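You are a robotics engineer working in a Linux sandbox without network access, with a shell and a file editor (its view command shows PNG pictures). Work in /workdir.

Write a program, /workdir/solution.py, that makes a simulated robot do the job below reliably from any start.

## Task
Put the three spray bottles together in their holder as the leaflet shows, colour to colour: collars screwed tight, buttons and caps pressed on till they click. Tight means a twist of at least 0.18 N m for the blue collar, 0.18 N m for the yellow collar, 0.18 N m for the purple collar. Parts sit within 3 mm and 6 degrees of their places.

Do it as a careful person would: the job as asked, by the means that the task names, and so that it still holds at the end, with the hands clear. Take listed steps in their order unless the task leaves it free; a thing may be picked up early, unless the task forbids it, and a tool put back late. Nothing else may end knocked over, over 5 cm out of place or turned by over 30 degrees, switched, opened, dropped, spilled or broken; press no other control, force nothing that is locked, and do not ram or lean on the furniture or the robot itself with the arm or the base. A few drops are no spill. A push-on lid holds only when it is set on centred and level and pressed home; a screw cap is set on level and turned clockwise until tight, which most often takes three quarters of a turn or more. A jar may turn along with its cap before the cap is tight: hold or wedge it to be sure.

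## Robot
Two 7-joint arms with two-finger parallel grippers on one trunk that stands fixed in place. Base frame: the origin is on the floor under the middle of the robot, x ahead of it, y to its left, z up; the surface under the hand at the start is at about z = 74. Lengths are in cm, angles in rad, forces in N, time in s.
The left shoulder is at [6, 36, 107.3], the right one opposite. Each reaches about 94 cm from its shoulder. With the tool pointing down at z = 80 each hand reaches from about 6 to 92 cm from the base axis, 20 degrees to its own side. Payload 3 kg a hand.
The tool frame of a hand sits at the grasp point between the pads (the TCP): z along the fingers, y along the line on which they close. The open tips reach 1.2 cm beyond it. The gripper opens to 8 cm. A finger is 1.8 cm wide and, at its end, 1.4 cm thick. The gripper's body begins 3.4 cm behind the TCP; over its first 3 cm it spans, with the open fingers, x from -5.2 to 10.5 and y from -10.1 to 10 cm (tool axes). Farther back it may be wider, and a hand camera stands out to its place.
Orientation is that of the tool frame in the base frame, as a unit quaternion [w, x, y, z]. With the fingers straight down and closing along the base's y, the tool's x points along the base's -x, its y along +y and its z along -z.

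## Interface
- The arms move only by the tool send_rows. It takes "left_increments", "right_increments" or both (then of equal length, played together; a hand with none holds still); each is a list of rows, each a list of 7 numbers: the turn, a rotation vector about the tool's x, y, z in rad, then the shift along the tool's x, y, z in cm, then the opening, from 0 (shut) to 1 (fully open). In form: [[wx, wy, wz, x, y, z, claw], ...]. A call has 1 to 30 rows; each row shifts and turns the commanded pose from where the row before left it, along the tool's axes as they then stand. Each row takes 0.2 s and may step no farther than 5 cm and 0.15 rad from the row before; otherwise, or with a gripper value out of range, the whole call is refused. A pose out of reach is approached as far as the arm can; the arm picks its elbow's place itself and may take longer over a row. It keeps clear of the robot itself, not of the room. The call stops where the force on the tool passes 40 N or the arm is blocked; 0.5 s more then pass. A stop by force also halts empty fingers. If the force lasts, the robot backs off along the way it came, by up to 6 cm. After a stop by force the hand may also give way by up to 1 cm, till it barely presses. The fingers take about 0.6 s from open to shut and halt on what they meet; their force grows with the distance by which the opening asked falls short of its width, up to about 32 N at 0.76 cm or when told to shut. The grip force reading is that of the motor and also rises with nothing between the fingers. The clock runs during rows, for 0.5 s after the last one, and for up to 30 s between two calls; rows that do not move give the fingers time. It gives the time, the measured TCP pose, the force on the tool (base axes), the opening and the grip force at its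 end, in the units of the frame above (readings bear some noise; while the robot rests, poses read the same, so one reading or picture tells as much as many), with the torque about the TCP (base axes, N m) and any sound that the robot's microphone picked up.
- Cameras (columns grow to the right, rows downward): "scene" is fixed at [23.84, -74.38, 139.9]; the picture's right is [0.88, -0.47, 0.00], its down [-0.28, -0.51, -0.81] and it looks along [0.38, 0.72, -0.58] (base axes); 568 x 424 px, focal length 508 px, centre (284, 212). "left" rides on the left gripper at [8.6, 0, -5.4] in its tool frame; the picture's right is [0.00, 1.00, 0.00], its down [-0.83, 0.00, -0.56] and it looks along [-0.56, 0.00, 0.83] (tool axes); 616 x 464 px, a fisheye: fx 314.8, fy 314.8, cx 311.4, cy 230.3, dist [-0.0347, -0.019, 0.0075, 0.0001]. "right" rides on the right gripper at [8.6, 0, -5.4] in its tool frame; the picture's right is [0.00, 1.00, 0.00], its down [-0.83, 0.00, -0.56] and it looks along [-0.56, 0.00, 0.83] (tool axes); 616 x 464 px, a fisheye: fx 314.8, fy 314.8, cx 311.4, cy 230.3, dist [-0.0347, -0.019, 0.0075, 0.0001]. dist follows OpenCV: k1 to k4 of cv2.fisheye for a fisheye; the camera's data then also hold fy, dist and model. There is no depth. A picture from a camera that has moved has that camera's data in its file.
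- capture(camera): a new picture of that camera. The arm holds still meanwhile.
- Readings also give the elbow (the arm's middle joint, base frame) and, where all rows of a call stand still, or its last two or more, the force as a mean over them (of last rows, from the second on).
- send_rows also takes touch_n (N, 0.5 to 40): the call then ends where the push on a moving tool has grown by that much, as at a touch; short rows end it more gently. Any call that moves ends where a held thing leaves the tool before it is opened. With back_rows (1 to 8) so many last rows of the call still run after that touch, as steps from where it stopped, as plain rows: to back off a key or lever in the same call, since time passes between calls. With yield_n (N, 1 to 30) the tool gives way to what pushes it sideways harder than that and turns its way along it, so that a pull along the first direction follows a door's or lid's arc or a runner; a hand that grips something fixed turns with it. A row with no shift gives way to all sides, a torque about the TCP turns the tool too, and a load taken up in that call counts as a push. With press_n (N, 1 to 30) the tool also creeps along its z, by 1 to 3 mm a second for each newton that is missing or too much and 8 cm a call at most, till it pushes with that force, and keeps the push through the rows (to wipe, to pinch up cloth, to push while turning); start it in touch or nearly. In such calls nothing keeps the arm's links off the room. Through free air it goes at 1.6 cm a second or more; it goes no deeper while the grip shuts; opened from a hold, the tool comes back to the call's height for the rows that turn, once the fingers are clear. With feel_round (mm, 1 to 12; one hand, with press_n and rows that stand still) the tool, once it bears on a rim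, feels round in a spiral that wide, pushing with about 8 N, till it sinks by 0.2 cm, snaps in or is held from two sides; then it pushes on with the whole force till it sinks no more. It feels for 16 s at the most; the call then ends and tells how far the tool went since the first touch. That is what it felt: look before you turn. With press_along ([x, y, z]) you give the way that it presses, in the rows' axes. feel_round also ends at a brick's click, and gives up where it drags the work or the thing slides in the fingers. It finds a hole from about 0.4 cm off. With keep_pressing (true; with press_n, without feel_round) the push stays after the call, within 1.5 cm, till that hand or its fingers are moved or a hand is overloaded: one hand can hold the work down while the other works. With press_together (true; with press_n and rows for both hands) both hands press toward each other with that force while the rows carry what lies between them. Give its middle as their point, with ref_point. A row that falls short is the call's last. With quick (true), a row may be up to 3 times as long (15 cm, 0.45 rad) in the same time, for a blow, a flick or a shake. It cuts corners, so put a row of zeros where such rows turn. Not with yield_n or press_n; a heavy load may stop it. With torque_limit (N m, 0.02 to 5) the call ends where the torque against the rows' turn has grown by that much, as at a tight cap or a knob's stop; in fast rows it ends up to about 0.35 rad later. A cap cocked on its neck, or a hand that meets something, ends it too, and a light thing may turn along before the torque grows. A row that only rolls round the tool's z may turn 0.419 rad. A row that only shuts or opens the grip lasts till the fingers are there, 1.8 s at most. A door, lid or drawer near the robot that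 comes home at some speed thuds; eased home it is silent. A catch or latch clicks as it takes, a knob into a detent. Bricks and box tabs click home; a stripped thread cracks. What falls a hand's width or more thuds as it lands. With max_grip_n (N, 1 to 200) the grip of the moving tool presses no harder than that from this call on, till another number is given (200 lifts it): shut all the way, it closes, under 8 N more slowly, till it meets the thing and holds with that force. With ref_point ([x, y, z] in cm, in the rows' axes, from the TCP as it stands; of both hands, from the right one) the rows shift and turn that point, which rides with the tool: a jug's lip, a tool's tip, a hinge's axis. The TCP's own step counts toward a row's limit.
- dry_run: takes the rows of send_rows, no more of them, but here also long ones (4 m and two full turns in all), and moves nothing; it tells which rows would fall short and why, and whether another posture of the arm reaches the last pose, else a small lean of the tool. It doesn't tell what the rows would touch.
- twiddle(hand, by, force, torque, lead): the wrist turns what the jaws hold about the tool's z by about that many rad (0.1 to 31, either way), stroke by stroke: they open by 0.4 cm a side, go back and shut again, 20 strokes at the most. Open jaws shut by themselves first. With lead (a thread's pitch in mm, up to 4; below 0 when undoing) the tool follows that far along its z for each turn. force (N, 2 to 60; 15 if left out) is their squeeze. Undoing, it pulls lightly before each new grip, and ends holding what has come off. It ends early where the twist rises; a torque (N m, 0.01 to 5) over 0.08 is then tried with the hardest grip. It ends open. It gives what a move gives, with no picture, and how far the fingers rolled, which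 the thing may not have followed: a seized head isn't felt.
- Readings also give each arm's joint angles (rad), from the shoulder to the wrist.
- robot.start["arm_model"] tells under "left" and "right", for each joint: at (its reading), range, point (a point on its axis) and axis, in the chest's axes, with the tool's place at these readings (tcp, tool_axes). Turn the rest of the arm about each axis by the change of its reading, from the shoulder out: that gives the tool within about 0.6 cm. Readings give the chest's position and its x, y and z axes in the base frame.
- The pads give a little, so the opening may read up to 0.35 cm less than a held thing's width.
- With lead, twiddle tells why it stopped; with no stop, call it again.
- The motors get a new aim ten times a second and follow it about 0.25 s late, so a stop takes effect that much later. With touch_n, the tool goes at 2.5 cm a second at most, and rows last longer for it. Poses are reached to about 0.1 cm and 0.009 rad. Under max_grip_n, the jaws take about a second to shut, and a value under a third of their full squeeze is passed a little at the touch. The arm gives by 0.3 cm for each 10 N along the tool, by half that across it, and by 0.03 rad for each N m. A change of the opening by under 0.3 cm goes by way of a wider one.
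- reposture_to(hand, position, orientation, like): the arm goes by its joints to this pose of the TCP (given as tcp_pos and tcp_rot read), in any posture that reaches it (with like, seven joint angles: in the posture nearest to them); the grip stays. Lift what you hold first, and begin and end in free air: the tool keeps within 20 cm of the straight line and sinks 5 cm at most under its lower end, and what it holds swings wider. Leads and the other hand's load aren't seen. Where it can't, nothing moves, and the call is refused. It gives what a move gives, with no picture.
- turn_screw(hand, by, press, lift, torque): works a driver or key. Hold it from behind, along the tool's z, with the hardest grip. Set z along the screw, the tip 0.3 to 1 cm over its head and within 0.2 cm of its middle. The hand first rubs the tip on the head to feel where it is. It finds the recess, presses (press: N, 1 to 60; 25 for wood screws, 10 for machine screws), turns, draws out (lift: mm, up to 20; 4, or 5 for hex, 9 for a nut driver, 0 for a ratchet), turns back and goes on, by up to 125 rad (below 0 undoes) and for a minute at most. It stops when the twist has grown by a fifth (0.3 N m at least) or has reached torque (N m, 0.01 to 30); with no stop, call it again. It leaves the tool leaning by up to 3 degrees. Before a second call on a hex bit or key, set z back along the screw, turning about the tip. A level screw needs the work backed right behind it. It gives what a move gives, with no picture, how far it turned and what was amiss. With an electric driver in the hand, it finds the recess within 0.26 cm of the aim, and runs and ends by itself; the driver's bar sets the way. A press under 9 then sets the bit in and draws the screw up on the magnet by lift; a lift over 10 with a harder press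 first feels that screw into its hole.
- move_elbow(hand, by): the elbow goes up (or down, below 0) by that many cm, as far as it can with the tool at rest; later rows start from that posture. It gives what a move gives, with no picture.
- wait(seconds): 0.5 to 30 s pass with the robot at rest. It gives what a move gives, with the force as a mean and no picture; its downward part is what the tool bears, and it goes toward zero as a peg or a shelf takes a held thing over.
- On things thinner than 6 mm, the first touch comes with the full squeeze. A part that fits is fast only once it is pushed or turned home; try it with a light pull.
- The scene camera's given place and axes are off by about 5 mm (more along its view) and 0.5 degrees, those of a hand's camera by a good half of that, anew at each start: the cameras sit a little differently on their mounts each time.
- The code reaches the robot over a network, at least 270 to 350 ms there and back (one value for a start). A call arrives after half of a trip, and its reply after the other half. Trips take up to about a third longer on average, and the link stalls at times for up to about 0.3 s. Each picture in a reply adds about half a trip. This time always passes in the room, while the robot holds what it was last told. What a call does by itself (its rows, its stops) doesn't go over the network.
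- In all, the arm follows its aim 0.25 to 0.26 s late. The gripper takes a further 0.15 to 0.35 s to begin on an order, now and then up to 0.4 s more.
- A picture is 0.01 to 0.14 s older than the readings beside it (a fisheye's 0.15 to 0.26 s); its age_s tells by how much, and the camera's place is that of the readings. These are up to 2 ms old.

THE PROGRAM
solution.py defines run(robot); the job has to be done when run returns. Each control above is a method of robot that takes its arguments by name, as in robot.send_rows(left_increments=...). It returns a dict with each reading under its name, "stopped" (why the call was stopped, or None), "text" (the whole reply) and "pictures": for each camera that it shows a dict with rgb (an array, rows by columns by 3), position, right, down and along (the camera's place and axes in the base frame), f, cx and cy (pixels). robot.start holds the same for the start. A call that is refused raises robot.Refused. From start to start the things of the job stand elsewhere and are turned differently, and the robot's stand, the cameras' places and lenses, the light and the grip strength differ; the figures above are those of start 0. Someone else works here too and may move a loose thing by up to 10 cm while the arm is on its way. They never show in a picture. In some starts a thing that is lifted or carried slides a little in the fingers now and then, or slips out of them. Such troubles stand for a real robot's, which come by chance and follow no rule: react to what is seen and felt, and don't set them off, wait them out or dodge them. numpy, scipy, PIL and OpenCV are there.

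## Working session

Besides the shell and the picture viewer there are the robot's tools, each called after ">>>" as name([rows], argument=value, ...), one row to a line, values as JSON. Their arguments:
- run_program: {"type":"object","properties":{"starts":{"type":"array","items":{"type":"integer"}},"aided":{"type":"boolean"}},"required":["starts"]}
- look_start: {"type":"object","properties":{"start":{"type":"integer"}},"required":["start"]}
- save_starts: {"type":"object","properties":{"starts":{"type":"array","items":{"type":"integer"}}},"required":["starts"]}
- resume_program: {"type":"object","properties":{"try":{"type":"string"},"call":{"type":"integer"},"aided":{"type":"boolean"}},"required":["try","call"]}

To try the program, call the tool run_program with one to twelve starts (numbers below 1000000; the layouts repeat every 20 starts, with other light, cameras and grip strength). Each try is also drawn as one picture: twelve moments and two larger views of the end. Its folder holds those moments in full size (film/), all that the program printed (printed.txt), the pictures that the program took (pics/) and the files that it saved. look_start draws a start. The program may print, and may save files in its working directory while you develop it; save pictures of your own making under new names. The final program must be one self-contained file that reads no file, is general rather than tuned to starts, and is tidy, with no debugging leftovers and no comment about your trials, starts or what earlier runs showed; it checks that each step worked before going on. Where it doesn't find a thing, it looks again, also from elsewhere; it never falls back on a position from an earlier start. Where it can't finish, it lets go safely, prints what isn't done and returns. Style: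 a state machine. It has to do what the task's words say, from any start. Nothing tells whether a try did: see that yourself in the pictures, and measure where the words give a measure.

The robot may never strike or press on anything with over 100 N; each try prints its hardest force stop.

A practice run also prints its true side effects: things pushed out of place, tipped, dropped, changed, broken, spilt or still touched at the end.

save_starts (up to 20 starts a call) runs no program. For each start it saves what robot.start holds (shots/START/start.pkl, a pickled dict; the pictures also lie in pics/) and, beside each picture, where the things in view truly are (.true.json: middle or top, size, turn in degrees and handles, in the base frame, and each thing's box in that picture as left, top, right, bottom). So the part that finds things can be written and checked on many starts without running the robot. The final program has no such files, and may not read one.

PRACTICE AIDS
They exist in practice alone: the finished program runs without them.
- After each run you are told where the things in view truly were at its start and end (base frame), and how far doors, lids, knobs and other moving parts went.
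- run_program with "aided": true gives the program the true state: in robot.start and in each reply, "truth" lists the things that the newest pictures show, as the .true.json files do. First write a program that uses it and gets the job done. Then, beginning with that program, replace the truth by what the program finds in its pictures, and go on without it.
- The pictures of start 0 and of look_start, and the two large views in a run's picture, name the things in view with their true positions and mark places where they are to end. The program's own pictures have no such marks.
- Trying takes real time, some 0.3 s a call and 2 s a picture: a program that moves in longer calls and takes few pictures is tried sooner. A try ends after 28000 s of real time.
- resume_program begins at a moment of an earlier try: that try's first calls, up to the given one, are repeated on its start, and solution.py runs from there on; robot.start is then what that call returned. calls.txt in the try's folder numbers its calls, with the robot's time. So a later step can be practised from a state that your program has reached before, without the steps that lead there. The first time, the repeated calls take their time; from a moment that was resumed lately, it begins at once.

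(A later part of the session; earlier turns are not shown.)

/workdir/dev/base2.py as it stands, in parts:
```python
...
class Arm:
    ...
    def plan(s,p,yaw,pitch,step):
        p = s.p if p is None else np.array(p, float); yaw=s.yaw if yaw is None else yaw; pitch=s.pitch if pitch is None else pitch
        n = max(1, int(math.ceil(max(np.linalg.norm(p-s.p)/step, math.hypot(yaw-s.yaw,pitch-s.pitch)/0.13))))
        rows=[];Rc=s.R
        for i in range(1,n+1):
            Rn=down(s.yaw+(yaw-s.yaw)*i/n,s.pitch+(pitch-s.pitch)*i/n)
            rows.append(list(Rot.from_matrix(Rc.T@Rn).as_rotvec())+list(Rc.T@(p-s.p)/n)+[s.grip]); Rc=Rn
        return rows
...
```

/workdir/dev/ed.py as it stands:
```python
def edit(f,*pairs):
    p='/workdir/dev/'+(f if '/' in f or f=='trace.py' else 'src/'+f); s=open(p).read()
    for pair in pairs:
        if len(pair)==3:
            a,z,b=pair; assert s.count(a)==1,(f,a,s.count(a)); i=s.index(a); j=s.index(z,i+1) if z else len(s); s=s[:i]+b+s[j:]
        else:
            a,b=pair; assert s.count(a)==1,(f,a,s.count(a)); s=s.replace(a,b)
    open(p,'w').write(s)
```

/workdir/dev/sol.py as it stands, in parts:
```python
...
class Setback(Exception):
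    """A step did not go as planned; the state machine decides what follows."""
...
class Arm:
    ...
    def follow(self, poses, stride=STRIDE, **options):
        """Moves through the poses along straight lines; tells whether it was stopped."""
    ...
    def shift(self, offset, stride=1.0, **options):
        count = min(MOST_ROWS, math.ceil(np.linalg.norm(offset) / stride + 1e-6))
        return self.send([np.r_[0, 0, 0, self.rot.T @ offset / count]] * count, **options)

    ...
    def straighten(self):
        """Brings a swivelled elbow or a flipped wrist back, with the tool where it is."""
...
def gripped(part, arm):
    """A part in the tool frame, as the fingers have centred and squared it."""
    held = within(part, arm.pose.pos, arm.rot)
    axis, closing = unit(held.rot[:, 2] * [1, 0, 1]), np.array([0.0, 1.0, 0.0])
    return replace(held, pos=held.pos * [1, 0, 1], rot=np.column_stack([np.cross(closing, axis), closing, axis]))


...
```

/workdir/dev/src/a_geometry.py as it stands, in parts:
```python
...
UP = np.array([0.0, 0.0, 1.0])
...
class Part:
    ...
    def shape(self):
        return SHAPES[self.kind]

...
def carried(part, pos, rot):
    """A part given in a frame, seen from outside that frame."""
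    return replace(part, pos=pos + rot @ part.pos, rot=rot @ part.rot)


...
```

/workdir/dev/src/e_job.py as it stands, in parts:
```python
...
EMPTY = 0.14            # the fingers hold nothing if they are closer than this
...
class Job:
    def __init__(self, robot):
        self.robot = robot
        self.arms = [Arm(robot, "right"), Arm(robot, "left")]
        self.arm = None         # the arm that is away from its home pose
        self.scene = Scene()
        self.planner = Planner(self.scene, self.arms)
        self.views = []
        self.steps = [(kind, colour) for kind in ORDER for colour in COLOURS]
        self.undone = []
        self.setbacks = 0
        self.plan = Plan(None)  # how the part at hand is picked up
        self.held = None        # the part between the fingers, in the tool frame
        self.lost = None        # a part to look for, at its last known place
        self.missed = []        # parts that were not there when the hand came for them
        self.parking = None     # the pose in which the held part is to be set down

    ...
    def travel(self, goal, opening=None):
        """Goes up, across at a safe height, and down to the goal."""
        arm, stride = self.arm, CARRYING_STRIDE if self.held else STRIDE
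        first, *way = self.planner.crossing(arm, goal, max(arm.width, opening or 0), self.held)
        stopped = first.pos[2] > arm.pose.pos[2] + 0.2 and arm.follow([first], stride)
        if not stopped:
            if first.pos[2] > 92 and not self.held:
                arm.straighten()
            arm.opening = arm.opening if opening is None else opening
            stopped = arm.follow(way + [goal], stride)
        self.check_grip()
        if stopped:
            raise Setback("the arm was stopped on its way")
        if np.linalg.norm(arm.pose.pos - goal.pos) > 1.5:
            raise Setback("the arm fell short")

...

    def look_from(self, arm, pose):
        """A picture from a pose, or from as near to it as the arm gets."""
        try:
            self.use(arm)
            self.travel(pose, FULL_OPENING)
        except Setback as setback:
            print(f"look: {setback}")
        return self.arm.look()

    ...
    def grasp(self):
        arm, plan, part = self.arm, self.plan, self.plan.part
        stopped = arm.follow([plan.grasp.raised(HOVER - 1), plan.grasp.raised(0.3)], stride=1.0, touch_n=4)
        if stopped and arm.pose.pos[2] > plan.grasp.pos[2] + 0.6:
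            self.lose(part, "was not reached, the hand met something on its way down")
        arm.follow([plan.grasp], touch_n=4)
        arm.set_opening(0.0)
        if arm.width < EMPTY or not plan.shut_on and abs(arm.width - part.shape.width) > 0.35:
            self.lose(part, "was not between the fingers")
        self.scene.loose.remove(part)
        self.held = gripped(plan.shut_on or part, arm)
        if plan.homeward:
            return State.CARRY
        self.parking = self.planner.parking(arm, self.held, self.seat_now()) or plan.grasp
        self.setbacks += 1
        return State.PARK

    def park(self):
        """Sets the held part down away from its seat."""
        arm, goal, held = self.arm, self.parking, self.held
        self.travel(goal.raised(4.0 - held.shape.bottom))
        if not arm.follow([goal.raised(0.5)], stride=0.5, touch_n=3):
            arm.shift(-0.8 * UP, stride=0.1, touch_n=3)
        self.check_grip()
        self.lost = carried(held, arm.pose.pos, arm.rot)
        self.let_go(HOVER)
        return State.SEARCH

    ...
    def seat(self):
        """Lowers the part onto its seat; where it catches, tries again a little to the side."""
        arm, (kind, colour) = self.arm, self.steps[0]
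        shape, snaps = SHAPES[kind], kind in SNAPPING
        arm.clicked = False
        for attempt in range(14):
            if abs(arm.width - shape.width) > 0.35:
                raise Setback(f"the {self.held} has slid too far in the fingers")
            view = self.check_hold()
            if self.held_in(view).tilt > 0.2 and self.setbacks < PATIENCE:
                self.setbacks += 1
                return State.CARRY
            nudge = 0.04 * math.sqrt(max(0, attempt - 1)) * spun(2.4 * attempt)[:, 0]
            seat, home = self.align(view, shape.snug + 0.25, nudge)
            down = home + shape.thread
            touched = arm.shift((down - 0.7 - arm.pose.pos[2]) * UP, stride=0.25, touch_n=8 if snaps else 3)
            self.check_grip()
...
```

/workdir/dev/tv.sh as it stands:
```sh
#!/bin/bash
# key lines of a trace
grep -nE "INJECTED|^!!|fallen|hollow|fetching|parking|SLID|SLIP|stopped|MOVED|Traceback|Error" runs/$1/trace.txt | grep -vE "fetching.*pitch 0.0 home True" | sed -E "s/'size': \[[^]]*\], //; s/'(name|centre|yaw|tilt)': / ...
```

```bash
cd /workdir; cat > /tmp/e.py <<'E'
import sys; sys.path.insert(0,'/workdir/dev')
from ed import edit
edit('e_job.py',
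("        self.lost = None        # a part to look for","        self.grip = 0.0         # the opening at which it is held\n        self.lost = None        # a part to look for"),
("""        stopped = first.pos[2] > arm.pose.pos[2] + 0.2 and arm.follow([first], stride)
        if not stopped:
""","    def look_from(",
'''        if first.pos[2] > arm.pose.pos[2] + 0.2:
            self.go([first], stride)
        if first.pos[2] > 92 and not self.held:
            arm.straighten()
        arm.opening = arm.opening if opening is None else opening
        if self.held:
            self.go(way, stride)
            self.go([goal], stride, touch_n=6)
        else:
            self.go(way + [goal], stride)
        if np.linalg.norm(arm.pose.pos - goal.pos) > 1.5:
            raise Setback("the arm fell short")

    def go(self, poses, stride, **options):
        stopped = self.arm.follow(poses, stride, **options)
        self.check_grip()
        if stopped:
            raise Setback("the arm was stopped on its way")

    def check_grip(self):
        held, arm = self.held, self.arm
        if held and arm.width < EMPTY:
            self.held, self.lost = None, carried(held, arm.pose.pos, arm.rot)
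            raise Setback(f"the {held} has left the fingers")
        if held and arm.width < self.grip - 0.35:
            self.held, self.grip = replace(held, pos=held.pos - 2.5 * UP @ arm.rot), arm.width
            raise Setback(f"the {held} has slid too far in the fingers")

'''),
("""            if abs(arm.width - shape.width) > 0.35:
                raise Setback(f"the {self.held} has slid too far in the fingers")
""",""),
("        self.held = gripped(plan.shut_on or part, arm)\n","        self.held, self.grip = gripped(plan.shut_on or part, arm), arm.width\n"),
("arm.shift(-0.8 * UP, stride=0.1, touch_n=3)","arm.shift(-3.0 * UP, stride=0.1, touch_n=3)"))
E
python /tmp/e.py; dev/build.sh trace; grep -n "def travel" -A22 dev/src/e_job.py; grep -h -A1 "^PARK" runs/035*/trace.txt | head -3; grep -h -B1 -E "^SEARCH" -B4 runs/035*/trace.txt runs/034*/trace.txt | grep -E "touch_n=3" | grep -v TOUCH | grep -E " n=(8|9) " | cut -c1-150 | head
```

```text
74:    def travel(self, goal, opening=None):
75-        """Goes up, across at a safe height, and down to the goal."""
76-        arm, stride = self.arm, CARRYING_STRIDE if self.held else STRIDE
77-        first, *way = self.planner.crossing(arm, goal, max(arm.width, opening or 0), self.held)
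78-        if first.pos[2] > arm.pose.pos[2] + 0.2:
79-            self.go([first], stride)
80-        if first.pos[2] > 92 and not self.held:
81-            arm.straighten()
82-        arm.opening = arm.opening if opening is None else opening
83-        if self.held:
84-            self.go(way, stride)
85-            self.go([goal], stride, touch_n=6)
86-        else:
87-            self.go(way + [goal], stride)
88-        if np.linalg.norm(arm.pose.pos - goal.pos) > 1.5:
89-            raise Setback("the arm fell short")
90-
91-    def go(self, poses, stride, **options):
92-        stopped = self.arm.follow(poses, stride, **options)
93-        self.check_grip()
94-        if stopped:
95-            raise Setback("the arm was stopped on its way")
96-
PARK [('bottle', 'blue')] cpu 19
   r44 t=103.7 n=4 p=[54.   -4.43 81.4 ] y=3.14 pt=-0.10 w=1.4 f=[-0.1  0.2 -0.1] mz=0.02 q35=0.4,-0.2
--
   r605 t=1529.2 n=9 p=[ 65.   -33.99  77.03] y=0.82 pt=0.80 w=3.0 f=[-0.5 -0.2  0.5] mz=-0.03 q35=-0.5,-0.0 touch_n=3
   r126 t=316.6 n=9 p=[52.99 19.88 76.93] y=2.83 pt=0.80 w=4.47 f=[-0.1  0.3 -0.3] mz=-0.01 q35=0.3,-1.4 touch_n=3
   r259 t=638.8 n=9 p=[55.11 18.   75.6 ] y=0.05 pt=-0.39 w=0.24 f=[ 0.3 -0.8  0.5] mz=-0.04 q35=-0.7,0.6 touch_n=3
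   l78 t=188.2 n=8 p=[58.91 23.95 81.65] y=-2.18 pt=-0.47 w=4.11 f=[-0.2 -0.1 -1.2] mz=-0.01 q35=0.5,0.2 touch_n=3
   l80 t=194.6 n=8 p=[45.01 38.13 75.89] y=-0.34 pt=0.10 w=1.4 f=[-0.3 -0.1 -0.4] mz=-0.01 q35=-0.4,0.4 touch_n=3
   l108 t=261.1 n=9 p=[57.04 17.97 80.51] y=-0.34 pt=0.80 w=4.18 f=[ 1.  -0.1  0.7] mz=-0.02 q35=0.6,-0.4 touch_n=3
   l103 t=253.6 n=8 p=[68.98 48.   81.05] y=-0.99 pt=0.80 w=4.14 f=[0.1 0.2 0. ] mz=-0.02 q35=0.1,-0.7 touch_n=3
   r194 t=486.4 n=8 p=[ 73.06 -33.95  77.06] y=0.43 pt=-0.00 w=3.05 f=[-0.7  0.   0.5] mz=-0.04 q35=-0.1,0.1 touch_n=3
   r221 t=547.8 n=8 p=[ 73.02 -44.08  75.91] y=0.66 pt=0.09 w=1.38 f=[-0.6  0.   0.2] mz=-0.01 q35=-0.2,0.1 touch_n=3
   r399 t=1054.4 n=9 p=[ 62.17 -11.02  75.28] y=0.76 pt=-0.00 w=1.15 f=[ 1.  -0.3  0.3] mz=0.02 q35=-0.4,0.5 touch_n=3
```

>>> run_program(starts=[212,214,215,217,218,219,220,221,223,225,227,228], aided=true)

```text
start 212: the program ran to its end; ended at 912 s after 376 calls; force stops 0; side effects: none; picture: runs/036_start212/film.png
truly, at the start (base frame, cm): blue bottle middle [41.8, 3.5, 78.6], turned 70.0 degrees; spray pump middle [53.9, -30.0, 80.9], turned -87.0 degrees; yellow bottle middle [58.2, 11.5, 78.6], turned -130.0 degrees; spray pump middle [54.2, -35.5, 80.9], turned -87.0 degrees; purple bottle middle [37.6, 26.4, 78.6], turned 57.0 degrees; spray pump middle [54.5, -41.0, 80.9], turned -87.0 degrees; blue collar middle [54.4, -4.1, 75.1], turned 161.0 degrees; spray button middle [41.2, -17.9, 74.7], turned 88.0 degrees; blue cap middle [58.6, -20.3, 75.8], turned 110.0 degrees; yellow collar middle [38.6, 18.9, 75.1], turned -152.0 degrees; spray button middle [42.3, -43.8, 74.7], turned -79.0 degrees; yellow cap middle [45.2, -29.7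, 75.8], turned 161.0 degrees; purple collar middle [34.5, -13.2, 75.1], turned 74.0 degrees; spray button middle [32.0, -31.6, 74.7], turned 99.0 degrees; purple cap middle [40.9, -37.7, 75.8], turned -165.0 degrees; pump stand middle [54.2, -35.5, 78.8], turned -87.0 degrees
truly, at the end (base frame, cm): blue bottle middle [48.8, 1.5, 79.4], turned -2.0 degrees; spray pump middle [48.8, 1.4, 81.2], turned -61.0 degrees; yellow bottle middle [48.8, -7.0, 79.4], turned 179.0 degrees; spray pump middle [48.8, -15.4, 81.2], turned -68.0 degrees; purple bottle middle [48.7, -15.5, 79.4], turned 0.0 degrees; spray pump middle [48.8, -7.0, 81.2], turned -57.0 degrees; blue collar middle [48.8, 1.5, 83.9], turned 168.0 degrees; spray button middle [48.8, -7.0, 86.6], turned 33.0 degrees; blue cap middle [48.8, 1.5, 86.4], turned 143.0 degrees; yellow collar middle [48.8, -7.0, 83.9], turned 175.0 degrees; spray button middle [48.8, 1.4, 86.6], turned -82.0 degrees; yellow cap middle [48.8, -7.0, 86.4], turned -157.0 degrees; purple collar middle [48.7, -15.5, 83.9], turned 139.0 degrees; spray button middle [48.8, -15.4, 86.6], turned 123.0 degrees; purple cap middle [48.7, -15.5, 86.4], turned -145.0 degrees; blue sock peg middle [56.4, 54.1, 78.8], turned -90.0 degrees
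all three bottles are put together

start 214: the program ran to its end; ended at 910 s after 390 calls; force stops 0; side effects: none; picture: runs/036_start214/film.png
truly, at the start (base frame, cm): blue bottle middle [47.6, 25.8, 78.6], turned 138.0 degrees; spray pump middle [60.1, -19.1, 80.9], turned -109.0 degrees; yellow bottle middle [28.7, 11.4, 78.6], turned -128.0 degrees; spray pump middle [58.3, -24.3, 80.9], turned -109.0 degrees; purple bottle middle [51.2, 5.1, 78.6], turned -114.0 degrees; spray pump middle [56.5, -29.5, 80.9], turned -109.0 degrees; blue collar middle [62.7, 4.3, 75.1], turned -161.0 degrees; spray button middle [59.2, -9.9, 74.7], turned 135.0 degrees; blue cap middle [34.8, -25.4, 75.8], turned -44.0 degrees; yellow collar middle [33.2, 32.2, 75.1], turned 2.0 degrees; spray button middle [33.2, -11.3, 74.7], turned -13.0 degrees; yellow cap middle [27.6, -25.4, 75.8], turned 29.0 degrees; purple collar middle [35.1, -3.3, 75.1], turned 62.0 degrees; spray button middle [35.0, -16.4, 74.7], turned 4.0 degrees; purple cap middle [53.3, -4.0, 75.8], turned -161.0 degrees; pump stand middle [58.3, -24.3, 78.8], turned -109.0 degrees
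truly, at the end (base frame, cm): blue bottle middle [43.7, 11.5, 79.4], turned 90.0 degrees; spray pump middle [43.7, 11.5, 81.2], turned -73.0 degrees; yellow bottle middle [43.9, 2.9, 79.4], turned -180.0 degrees; purple bottle middle [43.8, -5.5, 79.4], turned -92.0 degrees; blue collar middle [43.7, 11.5, 83.9], turned -143.0 degrees; spray button middle [43.8, -5.5, 86.6], turned 133.0 degrees; blue cap middle [43.7, 11.5, 86.4], turned -11.0 degrees; yellow collar middle [43.9, 2.9, 83.9], turned -43.0 degrees; spray button middle [43.7, 11.5, 86.6], turned 22.0 degrees; yellow cap middle [43.9, 2.9, 86.4], turned 52.0 degrees; purple collar middle [43.8, -5.5, 83.9], turned -11.0 degrees; spray button middle [43.9, 2.9, 86.6], turned 17.0 degrees; purple cap middle [43.8, -5.5, 86.4], turned 109.0 degrees; blue sock peg middle [51.4, 64.1, 78.8], turned -90.0 degrees; blue sock peg middle [51.4, 68.7, 78.8], turned -90.0 degrees; dryer arm middle [42.5, 70.5, 75.9], turned -90.0 degrees
all three bottles are put together

start 215: the program ran to its end; ended at 923 s after 374 calls; force stops 0; side effects: none; picture: runs/036_start215/film.png
truly, at the start (base frame, cm): blue bottle middle [47.5, 18.2, 78.6], turned -134.0 degrees; spray pump middle [64.4, -40.3, 80.9], turned -84.0 degrees; yellow bottle middle [72.6, -7.8, 78.6], turned 78.0 degrees; spray pump middle [65.0, -45.7, 80.9], turned -84.0 degrees; purple bottle middle [53.4, 7.0, 78.6], turned -163.0 degrees; spray pump middle [65.6, -51.2, 80.9], turned -84.0 degrees; blue collar middle [48.2, -5.9, 75.1], turned -104.0 degrees; spray button middle [53.0, 0.0, 74.7], turned 94.0 degrees; blue cap middle [54.7, -54.3, 75.8], turned -36.0 degrees; yellow collar middle [73.0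, 5.4, 75.1], turned 61.0 degrees; spray button middle [49.7, -16.1, 74.7], turned 102.0 degrees; yellow cap middle [48.8, -33.7, 75.8], turned 83.0 degrees; purple collar middle [61.5, 20.3, 75.1], turned 12.0 degrees; spray button middle [74.4, -21.1, 74.7], turned 65.0 degrees; purple cap middle [50.3, -28.1, 75.8], turned -93.0 degrees; pump stand middle [65.0, -45.7, 78.8], turned -84.0 degrees
truly, at the end (base frame, cm): blue bottle middle [58.8, -3.5, 79.4], turned 180.0 degrees; yellow bottle middle [58.8, -12.0, 79.4], turned 89.0 degrees; spray pump middle [58.8, -12.0, 81.2], turned -53.0 degrees; purple bottle middle [58.8, -20.5, 79.4], turned 178.0 degrees; spray pump middle [58.8, -20.5, 81.2], turned -55.0 degrees; blue collar middle [58.8, -3.5, 83.9], turned -95.0 degrees; blue cap middle [58.8, -3.5, 86.4], turned 26.0 degrees; yellow collar middle [58.8, -12.0, 83.9], turned 33.0 degrees; spray button middle [58.8, -12.0, 86.6], turned 115.0 degrees; yellow cap middle [58.8, -12.0, 86.4], turned 83.0 degrees; purple collar middle [58.8, -20.5, 83.9], turned -25.0 degrees; spray button middle [58.8, -3.5, 86.6], turned 79.0 degrees; purple cap middle [58.8, -20.5, 86.4], turned -82.0 degrees; dryer arm middle [43.1, 55.4, 75.9], turned -90.0 degrees; dryer arm middle [47.9, 55.4, 75.9], turned -90.0 degrees; dryer arm middle [52.7, 55.4, 75.9], turned -90.0 degrees
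all three bottles are put together

start 217: the program ran to its end; ended at 950 s after 385 calls; force stops 0; side effects: none; picture: runs/036_start217/film.png
truly, at the start (base frame, cm): blue bottle middle [58.9, 23.9, 78.6], turned 38.0 degrees; spray pump middle [70.0, -25.7, 80.9], turned -91.0 degrees; yellow bottle middle [66.6, 14.6, 78.6], turned -104.0 degrees; spray pump middle [69.9, -31.2, 80.9], turned -91.0 degrees; purple bottle middle [66.8, 22.8, 78.6], turned 126.0 degrees; spray pump middle [69.8, -36.7, 80.9], turned -91.0 degrees; blue collar middle [65.2, -6.2, 75.1], turned -151.0 degrees; spray button middle [72.1, -15.6, 74.7], turned -165.0 degrees; blue cap middle [72.1, -6.9, 75.8], turned 84.0 degrees; yellow collar middle [53.0, -2.1, 75.1], turned 67.0 degrees; spray button middle [48.4, -14.5, 74.7], turned 112.0 degrees; yellow cap middle [54.4, -31.9, 75.8], turned -21.0 degrees; purple collar middle [78.4, 35.8, 75.1], turned 52.0 degrees; spray button middle [43.0, -12.1, 74.7], turned 131.0 degrees; purple cap middle [64.8, -17.0, 75.8], turned 23.0 degrees; pump stand middle [69.9, -31.2, 78.8], turned -91.0 degrees
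truly, at the end (base frame, cm): blue bottle middle [58.8, 6.5, 79.4], turned -1.0 degrees; spray pump middle [58.8, -10.4, 81.2], turned -79.0 degrees; yellow bottle middle [58.8, -2.0, 79.4], turned 179.0 degrees; spray pump middle [58.9, 6.5, 81.2], turned -55.0 degrees; purple bottle middle [58.9, -10.4, 79.4], turned 90.0 degrees; spray pump middle [58.9, -2.1, 81.2], turned -69.0 degrees; blue collar middle [58.8, 6.5, 83.9], turned -109.0 degrees; spray button middle [58.8, -10.4, 86.6], turned -61.0 degrees; blue cap middle [58.8, 6.5, 86.4], turned 96.0 degrees; yellow collar middle [58.8, -2.0, 83.9], turned 9.0 degrees; spray button middle [58.9, 6.5, 86.6], turned 90.0 degrees; yellow cap middle [58.8, -2.0, 86.4], turned 2.0 degrees; purple collar middle [58.9, -10.4, 83.9], turned -2.0 degrees; spray button middle [58.9, -2.1, 86.6], turned -128.0 degrees; purple cap middle [58.9, -10.4, 86.4], turned -23.0 degrees; dryer arm middle [43.1, 65.4, 75.9], turned -90.0 degrees
all three bottles are put together

start 218: the program ran to its end; ended at 966 s after 398 calls; force stops 0; side effects: none; picture: runs/036_start218/film.png
truly, at the start (base frame, cm): blue bottle middle [55.2, 51.9, 78.6], turned -138.0 degrees; spray pump middle [53.1, -18.2, 80.9], turned -85.0 degrees; yellow bottle middle [56.9, 44.4, 78.6], turned 126.0 degrees; spray pump middle [53.6, -23.6, 80.9], turned -85.0 degrees; purple bottle middle [64.4, 24.0, 78.6], turned -97.0 degrees; spray pump middle [54.0, -29.1, 80.9], turned -85.0 degrees; blue collar middle [69.3, 7.0, 75.1], turned -24.0 degrees; spray button middle [64.1, -14.2, 74.7], turned -67.0 degrees; blue cap middle [40.3, -29.5, 75.8], turned -39.0 degrees; yellow collar middle [37.9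, 30.8, 75.1], turned 130.0 degrees; spray button middle [49.0, -37.8, 74.7], turned -133.0 degrees; yellow cap middle [60.3, -2.3, 75.8], turned 126.0 degrees; purple collar middle [48.4, 19.7, 75.1], turned 48.0 degrees; spray button middle [70.2, 0.7, 74.7], turned 138.0 degrees; purple cap middle [39.0, -19.9, 75.8], turned 60.0 degrees; pump stand middle [53.6, -23.6, 78.8], turned -85.0 degrees
truly, at the end (base frame, cm): blue bottle middle [53.8, 11.5, 79.4], turned -91.0 degrees; spray pump middle [53.8, 11.5, 81.2], turned -65.0 degrees; yellow bottle middle [53.7, 3.0, 79.4], turned 90.0 degrees; spray pump middle [53.8, -5.6, 81.2], turned -70.0 degrees; purple bottle middle [53.8, -5.6, 79.4], turned 180.0 degrees; spray pump middle [53.8, 3.0, 81.2], turned -54.0 degrees; blue collar middle [53.8, 11.5, 83.9], turned -38.0 degrees; blue cap middle [53.8, 11.5, 86.4], turned -32.0 degrees; yellow collar middle [53.7, 3.0, 83.9], turned -87.0 degrees; spray button middle [53.8, -5.6, 86.6], turned -1.0 degrees; yellow cap middle [53.7, 3.0, 86.4], turned -9.0 degrees; purple collar middle [53.8, -5.6, 83.9], turned 13.0 degrees; spray button middle [53.8, 11.5, 86.6], turned 140.0 degrees; purple cap middle [53.8, -5.6, 86.4], turned -34.0 degrees; blue sock peg middle [61.4, 64.1, 78.8], turned -90.0 degrees; dryer arm middle [47.7, 70.4, 75.9], turned -90.0 degrees
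all three bottles are put together

start 219: the program ran to its end; ended at 995 s after 401 calls; force stops 0; side effects: none; picture: runs/036_start219/film.png
truly, at the start (base frame, cm): blue bottle middle [50.0, -2.5, 78.6], turned -94.0 degrees; spray pump middle [54.7, -16.5, 80.9], turned -73.0 degrees; yellow bottle middle [33.2, -3.1, 78.6], turned -138.0 degrees; spray pump middle [56.3, -21.7, 80.9], turned -73.0 degrees; purple bottle middle [41.0, 39.4, 78.6], turned 82.0 degrees; spray pump middle [57.9, -27.0, 80.9], turned -73.0 degrees; blue collar middle [55.4, 4.3, 75.1], turned -118.0 degrees; spray button middle [31.5, -35.6, 74.7], turned 166.0 degrees; blue cap middle [35.8, -12.7, 75.8], turned 158.0 degrees; yellow collar middle [35.7, 25.7, 75.1], turned 162.0 degrees; spray button middle [35.7, -34.5, 74.7], turned 54.0 degrees; yellow cap middle [37.9, 5.2, 75.8], turned 1.0 degrees; purple collar middle [31.8, 5.7, 75.1], turned -11.0 degrees; spray button middle [49.6, -9.2, 74.7], turned 49.0 degrees; purple cap middle [45.1, -24.8, 75.8], turned -140.0 degrees; pump stand middle [56.3, -21.7, 78.8], turned -73.0 degrees
truly, at the end (base frame, cm): blue bottle middle [43.8, 6.5, 79.4], turned -91.0 degrees; spray pump middle [54.8, -16.5, 80.9], turned -55.0 degrees; yellow bottle middle [33.4, -10.9, 76.1], turned 96.0 degrees; spray pump middle [43.8, -10.6, 81.2], turned -58.0 degrees; purple bottle middle [43.8, -10.5, 79.4], turned 88.0 degrees; spray pump middle [43.8, 6.5, 81.2], turned -47.0 degrees; blue collar middle [43.8, 6.5, 83.9], turned -122.0 degrees; blue cap middle [43.8, 6.5, 86.4], turned 118.0 degrees; yellow collar middle [35.7, 25.7, 75.1], turned 162.0 degrees; yellow cap middle [37.9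, 5.2, 75.8], turned 1.0 degrees; purple collar middle [43.8, -10.5, 83.9], turned -16.0 degrees; spray button middle [49.6, -9.2, 74.7], turned 49.0 degrees; purple cap middle [43.8, -10.5, 86.4], turned -123.0 degrees; blue sock peg middle [51.4, 59.1, 78.8], turned -90.0 degrees; blue sock peg middle [51.4, 63.7, 78.8], turned -90.0 degrees; yellow sock peg middle [56.2, 59.1, 78.8], turned -90.0 degrees
carry: the yellow bottle has left the fingers
carry: the pump has left the fingers
approach: the blue cap is not where it was seen
not done: bottle of the yellow bottle: none was found that could be grasped; pump of the yellow bottle; collar of the yellow bottle; button of the yellow bottle; cap of the yellow bottle

start 220: the program ran to its end; ended at 953 s after 390 calls; force stops 0; side effects: none; picture: runs/036_start220/film.png
truly, at the start (base frame, cm): blue bottle middle [52.2, 20.0, 78.6], turned 66.0 degrees; spray pump middle [71.9, -32.8, 80.9], turned -73.0 degrees; yellow bottle middle [58.5, 29.8, 78.6], turned 132.0 degrees; spray pump middle [73.6, -38.1, 80.9], turned -73.0 degrees; purple bottle middle [43.8, 25.2, 78.6], turned 65.0 degrees; spray pump middle [75.2, -43.3, 80.9], turned -73.0 degrees; blue collar middle [70.6, -2.6, 75.1], turned 99.0 degrees; spray button middle [64.0, -32.3, 74.7], turned 20.0 degrees; blue cap middle [50.4, -30.2, 75.8], turned -54.0 degrees; yellow collar middle [64.8, 4.2, 75.1], turned -8.0 degrees; spray button middle [63.1, -27.4, 74.7], turned -64.0 degrees; yellow cap middle [67.8, -12.7, 75.8], turned 120.0 degrees; purple collar middle [43.1, 3.7, 75.1], turned 144.0 degrees; spray button middle [43.8, -11.8, 74.7], turned 168.0 degrees; purple cap middle [78.6, -22.7,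 75.8], turned -3.0 degrees; pump stand middle [73.6, -38.1, 78.8], turned -73.0 degrees
truly, at the end (base frame, cm): blue bottle middle [58.9, 1.4, 79.4], turned 0.0 degrees; yellow bottle middle [58.8, -7.0, 79.4], turned 0.0 degrees; spray pump middle [58.8, 1.5, 81.2], turned -46.0 degrees; purple bottle middle [58.8, -15.5, 79.4], turned 89.0 degrees; blue collar middle [58.9, 1.4, 83.9], turned 7.0 degrees; blue cap middle [58.9, 1.4, 86.4], turned -31.0 degrees; yellow collar middle [58.8, -6.9, 83.9], turned 112.0 degrees; yellow cap middle [58.8, -6.9, 86.4], turned 7.0 degrees; purple collar middle [58.8, -15.5, 83.9], turned -140.0 degrees; spray button middle [58.8, 1.5, 86.6], turned -100.0 degrees; purple cap middle [58.8, -15.5, 86.4], turned 14.0 degrees; dryer arm middle [43.1, 60.5, 75.9], turned -90.0 degrees; dryer arm middle [47.9, 60.5, 75.9], turned -90.0 degrees; dryer arm middle [52.7, 60.5, 75.9], turned -90.0 degrees; arm rest middle [50.3, 60.0, 75.2], turned -90.0 degrees; dryer arm middle [57.5, 60.5, 75.9], turned -90.0 degrees
all three bottles are put together

start 221: the program ran to its end; ended at 1175 s after 463 calls; force stops 0; side effects: none; picture: runs/036_start221/film.png
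truly, at the start (base frame, cm): blue bottle middle [55.6, -8.8, 78.6], turned 0.0 degrees; spray pump middle [41.7, -34.7, 80.9], turned -72.0 degrees; yellow bottle middle [36.7, 4.8, 78.6], turned -111.0 degrees; spray pump middle [43.5, -39.9, 80.9], turned -72.0 degrees; purple bottle middle [49.2, 19.4, 78.6], turned -157.0 degrees; spray pump middle [45.2, -45.2, 80.9], turned -72.0 degrees; blue collar middle [56.2, 4.5, 75.1], turned 23.0 degrees; spray button middle [60.1, -35.5, 74.7], turned 35.0 degrees; blue cap middle [29.7, -31.0, 75.8], turned -148.0 degrees; yellow collar middle [37.5, 35.7, 75.1], turned -18.0 degrees; spray button middle [32.1, -24.8, 74.7], turned 11.0 degrees; yellow cap middle [31.4, -15.1, 75.8], turned -158.0 degrees; purple collar middle [41.0, 22.1, 75.1], turned 137.0 degrees; spray button middle [52.9, -23.5, 74.7], turned -12.0 degrees; purple cap middle [27.5, 1.0, 75.8], turned 120.0 degrees; spray leaflet middle [73.4, -10.6, 87.3], turned -86.0 degrees
truly, at the end (base frame, cm): blue bottle middle [43.8, 1.5, 79.4], turned 89.0 degrees; yellow bottle middle [43.8, -7.0, 79.4], turned 178.0 degrees; spray pump middle [43.8, -15.5, 81.2], turned -30.0 degrees; purple bottle middle [43.8, -15.5, 79.4], turned 89.0 degrees; spray pump middle [43.8, -7.0, 81.2], turned -35.0 degrees; blue collar middle [43.8, 1.5, 83.9], turned 17.0 degrees; blue cap middle [43.8, 1.5, 86.4], turned -121.0 degrees; yellow collar middle [43.8, -7.0, 83.9], turned -79.0 degrees; spray button middle [43.8, -15.5, 86.6], turned -22.0 degrees; yellow cap middle [43.8, -7.0, 86.4], turned -158.0 degrees; purple collar middle [43.8, -15.5, 83.9], turned 91.0 degrees; spray button middle [43.8, -7.0, 86.6], turned 23.0 degrees; purple cap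 middle [43.8, -15.5, 86.4], turned 18.0 degrees; pump stand middle [43.5, -39.8, 78.8], turned -72.0 degrees
carry: the purple bottle has left the fingers
all three bottles are put together

start 223: the program ran to its end; ended at 920 s after 373 calls; force stops 0; side effects: none; picture: runs/036_start223/film.png
truly, at the start (base frame, cm): blue bottle middle [51.7, -7.2, 78.6], turned 50.0 degrees; spray pump middle [49.4, -31.3, 80.9], turned -77.0 degrees; yellow bottle middle [59.1, -20.3, 78.6], turned 39.0 degrees; spray pump middle [50.6, -36.6, 80.9], turned -77.0 degrees; purple bottle middle [38.9, 10.4, 78.6], turned 85.0 degrees; spray pump middle [51.8, -42.0, 80.9], turned -77.0 degrees; blue collar middle [35.9, -13.2, 75.1], turned -55.0 degrees; spray button middle [25.1, -52.6, 74.7], turned -174.0 degrees; blue cap middle [61.3, -30.2, 75.8], turned 43.0 degrees; yellow collar middle [31.5, 1.6, 75.1], turned 40.0 degrees; yellow cap middle [32.9, -51.3, 75.8], turned -46.0 degrees; purple collar middle [27.3, 11.2, 75.1], turned 134.0 degrees; spray button middle [39.7, -43.2, 74.7], turned 8.0 degrees; purple cap middle [38.4, -28.3, 75.8], turned -38.0 degrees; pump stand middle [50.6, -36.6, 78.8], turned -77.0 degrees; spray leaflet middle [78.3, -18.5, 87.3], turned -87.0 degrees
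truly, at the end (base frame, cm): blue bottle middle [43.9, -3.5, 79.4], turned 90.0 degrees; yellow bottle middle [43.8, -12.0, 79.4], turned 88.0 degrees; spray pump middle [43.8, -12.0, 81.2], turned -46.0 degrees; purple bottle middle [43.8, -20.5, 79.4], turned 88.0 degrees; spray pump middle [43.8, -20.5, 81.2], turned -58.0 degrees; blue collar middle [43.9, -3.5, 83.9], turned -113.0 degrees; spray button middle [43.8, -12.0, 86.6], turned -51.0 degrees; blue cap middle [43.9, -3.5, 86.4], turned -51.0 degrees; yellow collar middle [43.8, -12.0, 83.9], turned 14.0 degrees; yellow cap middle [43.8, -12.0, 86.4], turned 54.0 degrees; purple collar middle [43.8, -20.5, 83.9], turned -105.0 degrees; spray button middle [43.8, -3.4, 86.6], turned 65.0 degrees; purple cap middle [43.8, -20.5, 86.4], turned -38.0 degrees; pump stand middle [50.6, -36.6, 78.8], turned -77.0 degrees
all three bottles are put together

start 225: the program ran to its end; ended at 926 s after 391 calls; force stops 0; side effects: none; picture: runs/036_start225/film.png
truly, at the start (base frame, cm): blue bottle middle [35.4, -2.4, 78.6], turned -90.0 degrees; spray pump middle [48.2, -36.4, 80.9], turned -56.0 degrees; yellow bottle middle [42.1, -17.8, 78.6], turned 116.0 degrees; spray pump middle [51.2, -40.9, 80.9], turned -56.0 degrees; purple bottle middle [52.2, 17.6, 78.6], turned -138.0 degrees; spray pump middle [54.3, -45.5, 80.9], turned -56.0 degrees; blue collar middle [36.0, 11.0, 75.1], turned -68.0 degrees; spray button middle [66.0, -17.4, 74.7], turned 29.0 degrees; blue cap middle [36.2, -16.3, 75.8], turned -84.0 degrees; yellow collar middle [53.4, 10.1, 75.1], turned 92.0 degrees; spray button middle [36.2, -25.1, 74.7], turned -39.0 degrees; yellow cap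 middle [32.1, -42.4, 75.8], turned 107.0 degrees; purple collar middle [44.0, 17.6, 75.1], turned 43.0 degrees; spray button middle [60.9, -16.3, 74.7], turned 3.0 degrees; purple cap middle [61.0, -10.5, 75.8], turned -107.0 degrees; pump stand middle [51.2, -40.9, 78.8], turned -56.0 degrees
truly, at the end (base frame, cm): blue bottle middle [48.8, -3.5, 79.4], turned 0.0 degrees; spray pump middle [48.8, -12.0, 81.2], turned -24.0 degrees; yellow bottle middle [48.8, -12.0, 79.4], turned 90.0 degrees; spray pump middle [48.8, -3.5, 81.2], turned -25.0 degrees; purple bottle middle [48.8, -20.5, 79.4], turned 179.0 degrees; spray pump middle [48.8, -20.5, 81.2], turned -36.0 degrees; blue collar middle [48.8, -3.5, 83.9], turned -81.0 degrees; spray button middle [48.8, -3.5, 86.6], turned 84.0 degrees; blue cap middle [48.8, -3.5, 86.4], turned -84.0 degrees; yellow collar middle [48.8, -12.0, 83.9], turned 79.0 degrees; spray button middle [48.8, -20.5, 86.6], turned -49.0 degrees; yellow cap middle [48.8, -12.0, 86.4], turned 130.0 degrees; purple collar middle [48.8, -20.5, 83.9], turned 4.0 degrees; spray button middle [48.8, -12.0, 86.6], turned 4.0 degrees; purple cap middle [48.8, -20.5, 86.4], turned -106.0 degrees; dryer arm middle [42.7, 55.4, 75.9], turned -90.0 degrees
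all three bottles are put together

start 227: the program ran to its end; ended at 1072 s after 459 calls; force stops 0; side effects: none; picture: runs/036_start227/film.png
truly, at the start (base frame, cm): blue bottle middle [58.4, 17.3, 78.6], turned -176.0 degrees; spray pump middle [61.0, -34.8, 80.9], turned -88.0 degrees; yellow bottle middle [47.2, 9.7, 78.6], turned 9.0 degrees; spray pump middle [61.1, -40.3, 80.9], turned -88.0 degrees; purple bottle middle [59.3, -8.3, 78.6], turned 172.0 degrees; spray pump middle [61.3, -45.8, 80.9], turned -88.0 degrees; blue collar middle [30.5, -16.0, 75.1], turned -163.0 degrees; spray button middle [53.4, -14.8, 74.7], turned 115.0 degrees; blue cap middle [32.7, -23.7, 75.8], turned -132.0 degrees; yellow collar middle [27.5, -7.6, 75.1], turned 80.0 degrees; spray button middle [38.4, -18.6, 74.7], turned 124.0 degrees; yellow cap middle [44.6, -31.7, 75.8], turned 162.0 degrees; purple collar middle [33.1, 1.8, 75.1], turned 13.0 degrees; spray button middle [68.0, -47.7, 74.7], turned -81.0 degrees; purple cap middle [39.6, -44.4, 75.8], turned 151.0 degrees; pump stand middle [61.1, -40.3, 78.8], turned -88.0 degrees
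truly, at the end (base frame, cm): blue bottle middle [43.8, -3.5, 79.4], turned 89.0 degrees; spray pump middle [43.9, -11.9, 81.2], turned -54.0 degrees; yellow bottle middle [43.9, -11.9, 79.4], turned 0.0 degrees; spray pump middle [43.8, -3.5, 81.2], turned -40.0 degrees; purple bottle middle [54.0, -15.4, 76.3], turned 73.0 degrees; blue collar middle [43.8, -3.5, 83.9], turned 150.0 degrees; spray button middle [43.9, -11.9, 86.6], turned -153.0 degrees; blue cap middle [43.8, -3.5, 86.4], turned -110.0 degrees; yellow collar middle [43.9, -11.9, 83.9], turned 78.0 degrees; spray button middle [43.8, -3.5, 86.6], turned 61.0 degrees; yellow cap middle [43.9, -11.9, 86.4], turned 162.0 degrees; purple collar middle [55.3, -11.1, 75.9], turned -87.0 degrees; purple cap middle [56.0, -8.8, 75.7], turned 40.0 degrees; blue sock peg middle [51.4, 53.7, 78.8], turned -90.0 degrees; blue sock peg middle [51.4, 49.1, 78.8], turned -90.0 degrees; yellow sock peg middle [51.4, 58.3, 78.8], turned -90.0 degrees
grasp: the blue collar was not between the fingers
not done: cap of the purple bottle: it clicked, but is not seen in its place

start 228: the program ran to its end; ended at 930 s after 370 calls; force stops 0; side effects: none; picture: runs/036_start228/film.png
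truly, at the start (base frame, cm): blue bottle middle [59.3, -8.1, 78.6], turned 99.0 degrees; spray pump middle [52.5, -24.4, 80.9], turned -112.0 degrees; yellow bottle middle [60.0, 5.2, 78.6], turned 129.0 degrees; spray pump middle [50.4, -29.5, 80.9], turned -112.0 degrees; purple bottle middle [47.8, 25.9, 78.6], turned 10.0 degrees; spray pump middle [48.4, -34.7, 80.9], turned -112.0 degrees; blue collar middle [37.1, -4.6, 75.1], turned -63.0 degrees; spray button middle [37.4, -30.3, 74.7], turned -37.0 degrees; blue cap middle [39.2, -38.1, 75.8], turned -23.0 degrees; yellow collar middle [29.2, -5.1, 75.1], turned -166.0 degrees; spray button middle [57.9, -14.9, 74.7], turned -24.0 degrees; yellow cap middle [29.7, -39.4, 75.8], turned 123.0 degrees; purple collar middle [33.3, 5.2, 75.1], turned -110.0 degrees; spray button middle [38.5, -21.2, 74.7], turned -163.0 degrees; purple cap middle [38.9, -13.3, 75.8], turned -101.0 degrees; pump stand middle [50.4, -29.5, 78.8], turned -112.0 degrees
truly, at the end (base frame, cm): blue bottle middle [48.8, 6.6, 79.4], turned 180.0 degrees; yellow bottle middle [48.8, -2.0, 79.4], turned 89.0 degrees; purple bottle middle [48.8, -10.5, 79.4], turned -91.0 degrees; blue collar middle [48.8, 6.6, 83.9], turned 2.0 degrees; spray button middle [48.8, -10.5, 86.6], turned 31.0 degrees; blue cap middle [48.8, 6.6, 86.4], turned -115.0 degrees; yellow collar middle [48.8, -2.0, 83.9], turned 180.0 degrees; spray button middle [48.8, 6.5, 86.6], turned -158.0 degrees; yellow cap middle [48.8, -2.0, 86.4], turned 179.0 degrees; purple collar middle [48.8, -10.5, 83.9], turned 133.0 degrees; spray button middle [48.8, -2.0, 86.6], turned -84.0 degrees; purple cap middle [48.8, -10.5, 86.4], turned -102.0 degrees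; blue sock peg middle [56.4, 63.7, 78.8], turned -90.0 degrees; dryer arm middle [42.7, 65.4, 75.9], turned -90.0 degrees; dryer arm middle [37.9, 65.4, 75.9], turned -90.0 degrees; dryer arm middle [47.5, 65.4, 75.9], turned -90.0 degrees
all three bottles are put together
```

```bash
cd /workdir; n=$(grep -n "CHOOSE \[('cap', 'purple')" runs/036_start227/trace.txt | head -1 | cut -d: -f1); sed -n "$n,+40p" runs/036_start227/trace.txt | cut -c1-210; dev/tv.sh 036_start219 200 | head -14
```

```text
CHOOSE [('cap', 'purple')] cpu 63
   fetching purple cap [ 39.68 -44.41  74.  ] cost 0.29 right yaw -0.17 pitch 0.1 home True at [ 39.68 -44.41  76.68]
APPROACH [('cap', 'purple')] cpu 63
   r431 t=1026.6 n=1 p=[ 43.91 -11.94  92.88] y=0.98 pt=0.00 w=4.04 f=[-0.1  0.   0.3] mz=0.0 q35=0.5,0.0
   r432 t=1030.0 n=13 p=[ 39.63 -44.14  83.57] y=-0.17 pt=0.10 w=4.17 f=[-0.3  0.4  0.2] mz=0.03 q35=0.1,-0.0
   look #104 call 433 TRUE [39.6, -44.4, 75.8] foot 74.0 yaw 151.0 tilt 0
   resight [ 39.7  -44.39  74.  ] off [0.02 0.02 0.  ] tilt 0.00 sup [0.88]
GRASP [('cap', 'purple')] cpu 63
   r434 t=1034.1 n=7 p=[ 39.82 -44.51  76.87] y=-0.17 pt=0.10 w=4.17 f=[0.  0.2 0. ] mz=0.0 q35=0.1,-0.1 touch_n=4
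   r435 t=1035.1 n=1 p=[ 39.66 -44.42  76.75] y=-0.17 pt=0.10 w=4.17 f=[-0.1 -0.2 -0.5] mz=-0.03 q35=0.1,-0.1 touch_n=4
   r436 t=1036.9 n=2 p=[ 39.71 -44.43  76.76] y=-0.17 pt=0.09 w=3.03 f=[ 0.2 -0.3  3. ] mz=-0.02 q35=0.1,-0.1
CARRY [('cap', 'purple')] cpu 63
   r437 t=1038.2 n=2 p=[ 39.61 -44.41  79.69] y=-0.17 pt=0.09 w=3.01 f=[ 0.1 -0.2 -0.9] mz=-0.01 q35=0.1,-0.1
   r438 t=1044.4 n=27 p=[ 43.86 -20.44  92.95] y=0.39 pt=0.09 w=3.01 f=[-0.6 -0.5 -0.1] mz=0.0 q35=0.5,0.1
   r439 t=1045.6 n=1 p=[ 43.77 -20.57  91.9 ] y=0.39 pt=0.10 w=3.01 f=[ 0.3  0.3 -0.3] mz=-0.01 q35=0.5,0.1 touch_n=6
SEAT [('cap', 'purple')] cpu 63
   look #105 call 440 TRUE [43.7, -20.6, 91.0] foot 89.1 yaw -177.0 tilt 1 DIN [ 0.05  0.03 -0.07]
   held [ 43.71 -20.59  89.13] tilt 0.000 off [-0.03  0.03 -0.  ] sup 0.94
   held [ 43.71 -20.59  89.13] tilt 0.000 off [-0.03  0.03 -0.  ] sup 0.94
   sight_seat [ 43.8  -20.48  84.5 ] err [ 0.09  0.1  -4.63]
   r441 t=1048.8 n=5 p=[ 43.95 -20.53  88.32] y=0.39 pt=0.09 w=3.01 f=[0.9 0.3 0.1] mz=0.03 q35=0.5,0.0 touch_n=4
   look #106 call 442 TRUE [43.8, -20.6, 87.4] foot 85.5 yaw -177.0 tilt 1 DIN [ 0.12  0.02 -0.03]
   held [ 43.87 -20.55  85.56] tilt 0.001 off [-0.05  0.02  0.  ] sup 0.89
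   sight_seat [ 43.82 -20.46  84.5 ] err [-0.04  0.09 -1.06]
   r443 t=1050.5 n=1 p=[ 43.92 -20.37  88.17] y=0.39 pt=0.09 w=3.01 f=[0.2 0.1 0.1] mz=0.04 q35=0.5,-0.0 touch_n=4
   align home 87.26
   r444 t=1052.5 n=7 p=[ 43.95 -20.36  87.38] y=0.39 pt=0.09 w=3.01 f=[ 1.6 -0.7 -0.1] mz=0.02 q35=0.5,-0.0 touch_n=8 heard: snap TOUCH
   r445 t=1054.5 n=6 p=[ 43.9  -20.39  87.3 ] y=0.39 pt=0.08 w=2.97 f=[ 0.5 -1.2  5.3] mz=0.0 q35=0.5,-0.0 press_n=6
RELEASE [('cap', 'purple')] cpu 63
   r446 t=1056.6 n=2 p=[ 43.92 -20.38  87.3 ] y=0.39 pt=0.08 w=4.1 f=[ 1.   0.4 -0.8] mz=0.02 q35=0.5,-0.0
   r447 t=1058.0 n=3 p=[ 43.83 -20.34  90.98] y=0.39 pt=0.09 w=4.1 f=[-0.3 -0.8 -1. ] mz=0.0 q35=0.5,0.1
   MOVED {'name': 'purple bottle', 'centre': [45.2, -19.1, 80.5], 'size': [4.2, 4.2, 9.2], 'yaw': 166.0, 'tilt': 55, 'foot_top_z': [75.4, 85.5]} [[59.3, -8.3, 78.6], [43.8, -20.5, 83.8], [43.8, -20.4, 82.1]]
   MOVED {'name': 'spray pump', 'centre': [46.2, -18.0, 81.5], 'size': [2.3, 2.3, 10.8], 'yaw': -51.0, 'tilt': 55, 'foot_top_z': [77.2, 85.7]} [[61.0, -34.8, 80.9], [61.1, -40.3, 80.9], [61.3, -45.8, 80.9]]
   MOVED {'name': 'purple collar', 'centre': [47.7, -16.3, 83.1], 'size': [3.5, 3.5, 2.3], 'yaw': -16.0, 'tilt': 55, 'foot_top_z': [80.4, 85.7]} [[33.1, 1.8, 75.1], [43.9, -20.5, 89.8], [43.8, -20.6, 85.7]]
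   MOVED {'name': 'spray button', 'centre': [49.2, -14.7, 84.5], 'size': [1.5, 1.5, 1.5], 'yaw': -45.0, 'tilt': 55, 'foot_top_z': [83.4, 85.6]} [[53.4, -14.8, 74.7], [38.4, -18.6, 74.7], [68.0, -47.7, 74.7]]
   MOVED {'name': 'purple cap', 'centre': [49.0, -14.8, 84.5], 'size': [3.1, 3.1, 3.7], 'yaw': 168.0, 'tilt': 55, 'foot_top_z': [81.6, 87.3]} [[39.6, -44.4, 75.8], [43.7, -20.6, 91.0], [43.8, -20.6, 87.4]]
   look #107 call 448 TRUE [49.0, -14.8, 84.5] foot 81.6 yaw 168.0 tilt 55
   top_sits False purple cap rise -0.06 tilt 0.042 sup 0.42
   r449 t=1059.6 n=1 p=[ 44.08 -20.47  94.03] y=0.39 pt=0.09 w=4.1 f=[ 0.2 -0.9  0. ] mz=-0.04 q35=0.4,0.1
   r450 t=1061.5 n=5 p=[ 44.77 -19.71  94.04] y=0.59 pt=0.30 w=7.99 f=[ 0.1  0.1 -0.3] mz=0.03 q35=0.5,-0.0
   MOVED {'name': 'purple bottle', 'centre': [54.0, -15.4, 76.3], 'size': [4.2, 4.2, 9.2], 'yaw': 73.0, 'tilt': 95, 'foot_top_z': [73.8, 78.8]} [[59.3, -8.3, 78.6], [43.8, -20.5, 83.8], [43.8, -20.4, 82.1]]
87: l58 t=141.6 n=2 p=[ 43.8 -10.59 81.06] y=0.00 pt=-0.01 w=4.17 f=[ 0.8 -0.3 0.5] mz=-0.01 press_n=7 feel_round=3 the left tool went since the first touch: [-0.02, 0.02, -2.0] stopped in row 2 (left
96: fetching yellow bottle [33.11 -3.12 74. ] cost 3.73 left yaw -0.85 pitch 0.3 home True at [33.11 -3.12 80.41]
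108: l70 t=169.6 n=19 p=[37.81 -2.56 86.47] y=-0.47 pt=0.30 w=0.02 f=[-0.2 -0.3 0.1] mz=0.02 stopped in row 10 (left hand): the held thing left the tool
109:!! carry: the yellow bottle has left the fingers
115: MOVED {'yellow bottle', [33.4, -11.1, 76.1], 84.0, 90
116: MOVED {'blue cap', [33.4, -17.4, 75.8], 105.0, 0
123: fallen yellow bottle 3 24.0 [33.12 -8.28 78.62] ax [-0. -0. -1.] 0.42 | [40.07 0.09 81.81] ax [ 0. 0. -1.] 0.21 |
133: fallen yellow bottle 4 6.0 [ 33.14 -10.75 76.06] ax [-0.48 0.87 0. ] 0.43 | [33.44 -8.73 78.62] ax [ 0. 0. -1.] 0.32 |
143: fallen yellow bottle 3 24.0 [31.69 -8.7 76.06] ax [-0.48 0.88 0. ] 0.33 | [38.82 2.26 81.81] ax [-0. -0. -1.] 0.25 |
151: fallen yellow bottle 3 24.0 [32. -9.48 76.06] ax [-0.55 0.84 -0. ] 0.41 | [32.97 -8.88 77.93] ax [0.68 0.1 0.72] 0.39 | [42.3 -3.93 81.81] ax [-0. -0. -1.] 0.16 |
164: fallen yellow bottle 4 6.0 [33. -9.25 78.62] ax [ 0. 0. -1.] 0.36 | [32.98 -9.24 78.62] ax [-0. -0. -1.] 0.34 |
175: fallen yellow bottle 3 24.0 [ 33.33 -11.02 76.06] ax [ 0.48 -0.88 -0. ] 0.68 | [ 38.8 -12.74 76.06] ax [ 0.55 -0.84 -0. ] 0.00 |
188: fallen yellow bottle 4 6.0 [33.28 -9.61 78.62] ax [-0. 0. -1.] 0.35 | [32.94 -9.05 78.62] ax [-0. -0. -1.] 0.29 |
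197: fallen yellow bottle 3 24.0 [ 33.16 -10.9 76.06] ax [-0.57 0.82 -0. ] 0.47 | [39.2 2.88 79.25] ax [-0.47 0.88 -0. ] 0.28 |
```

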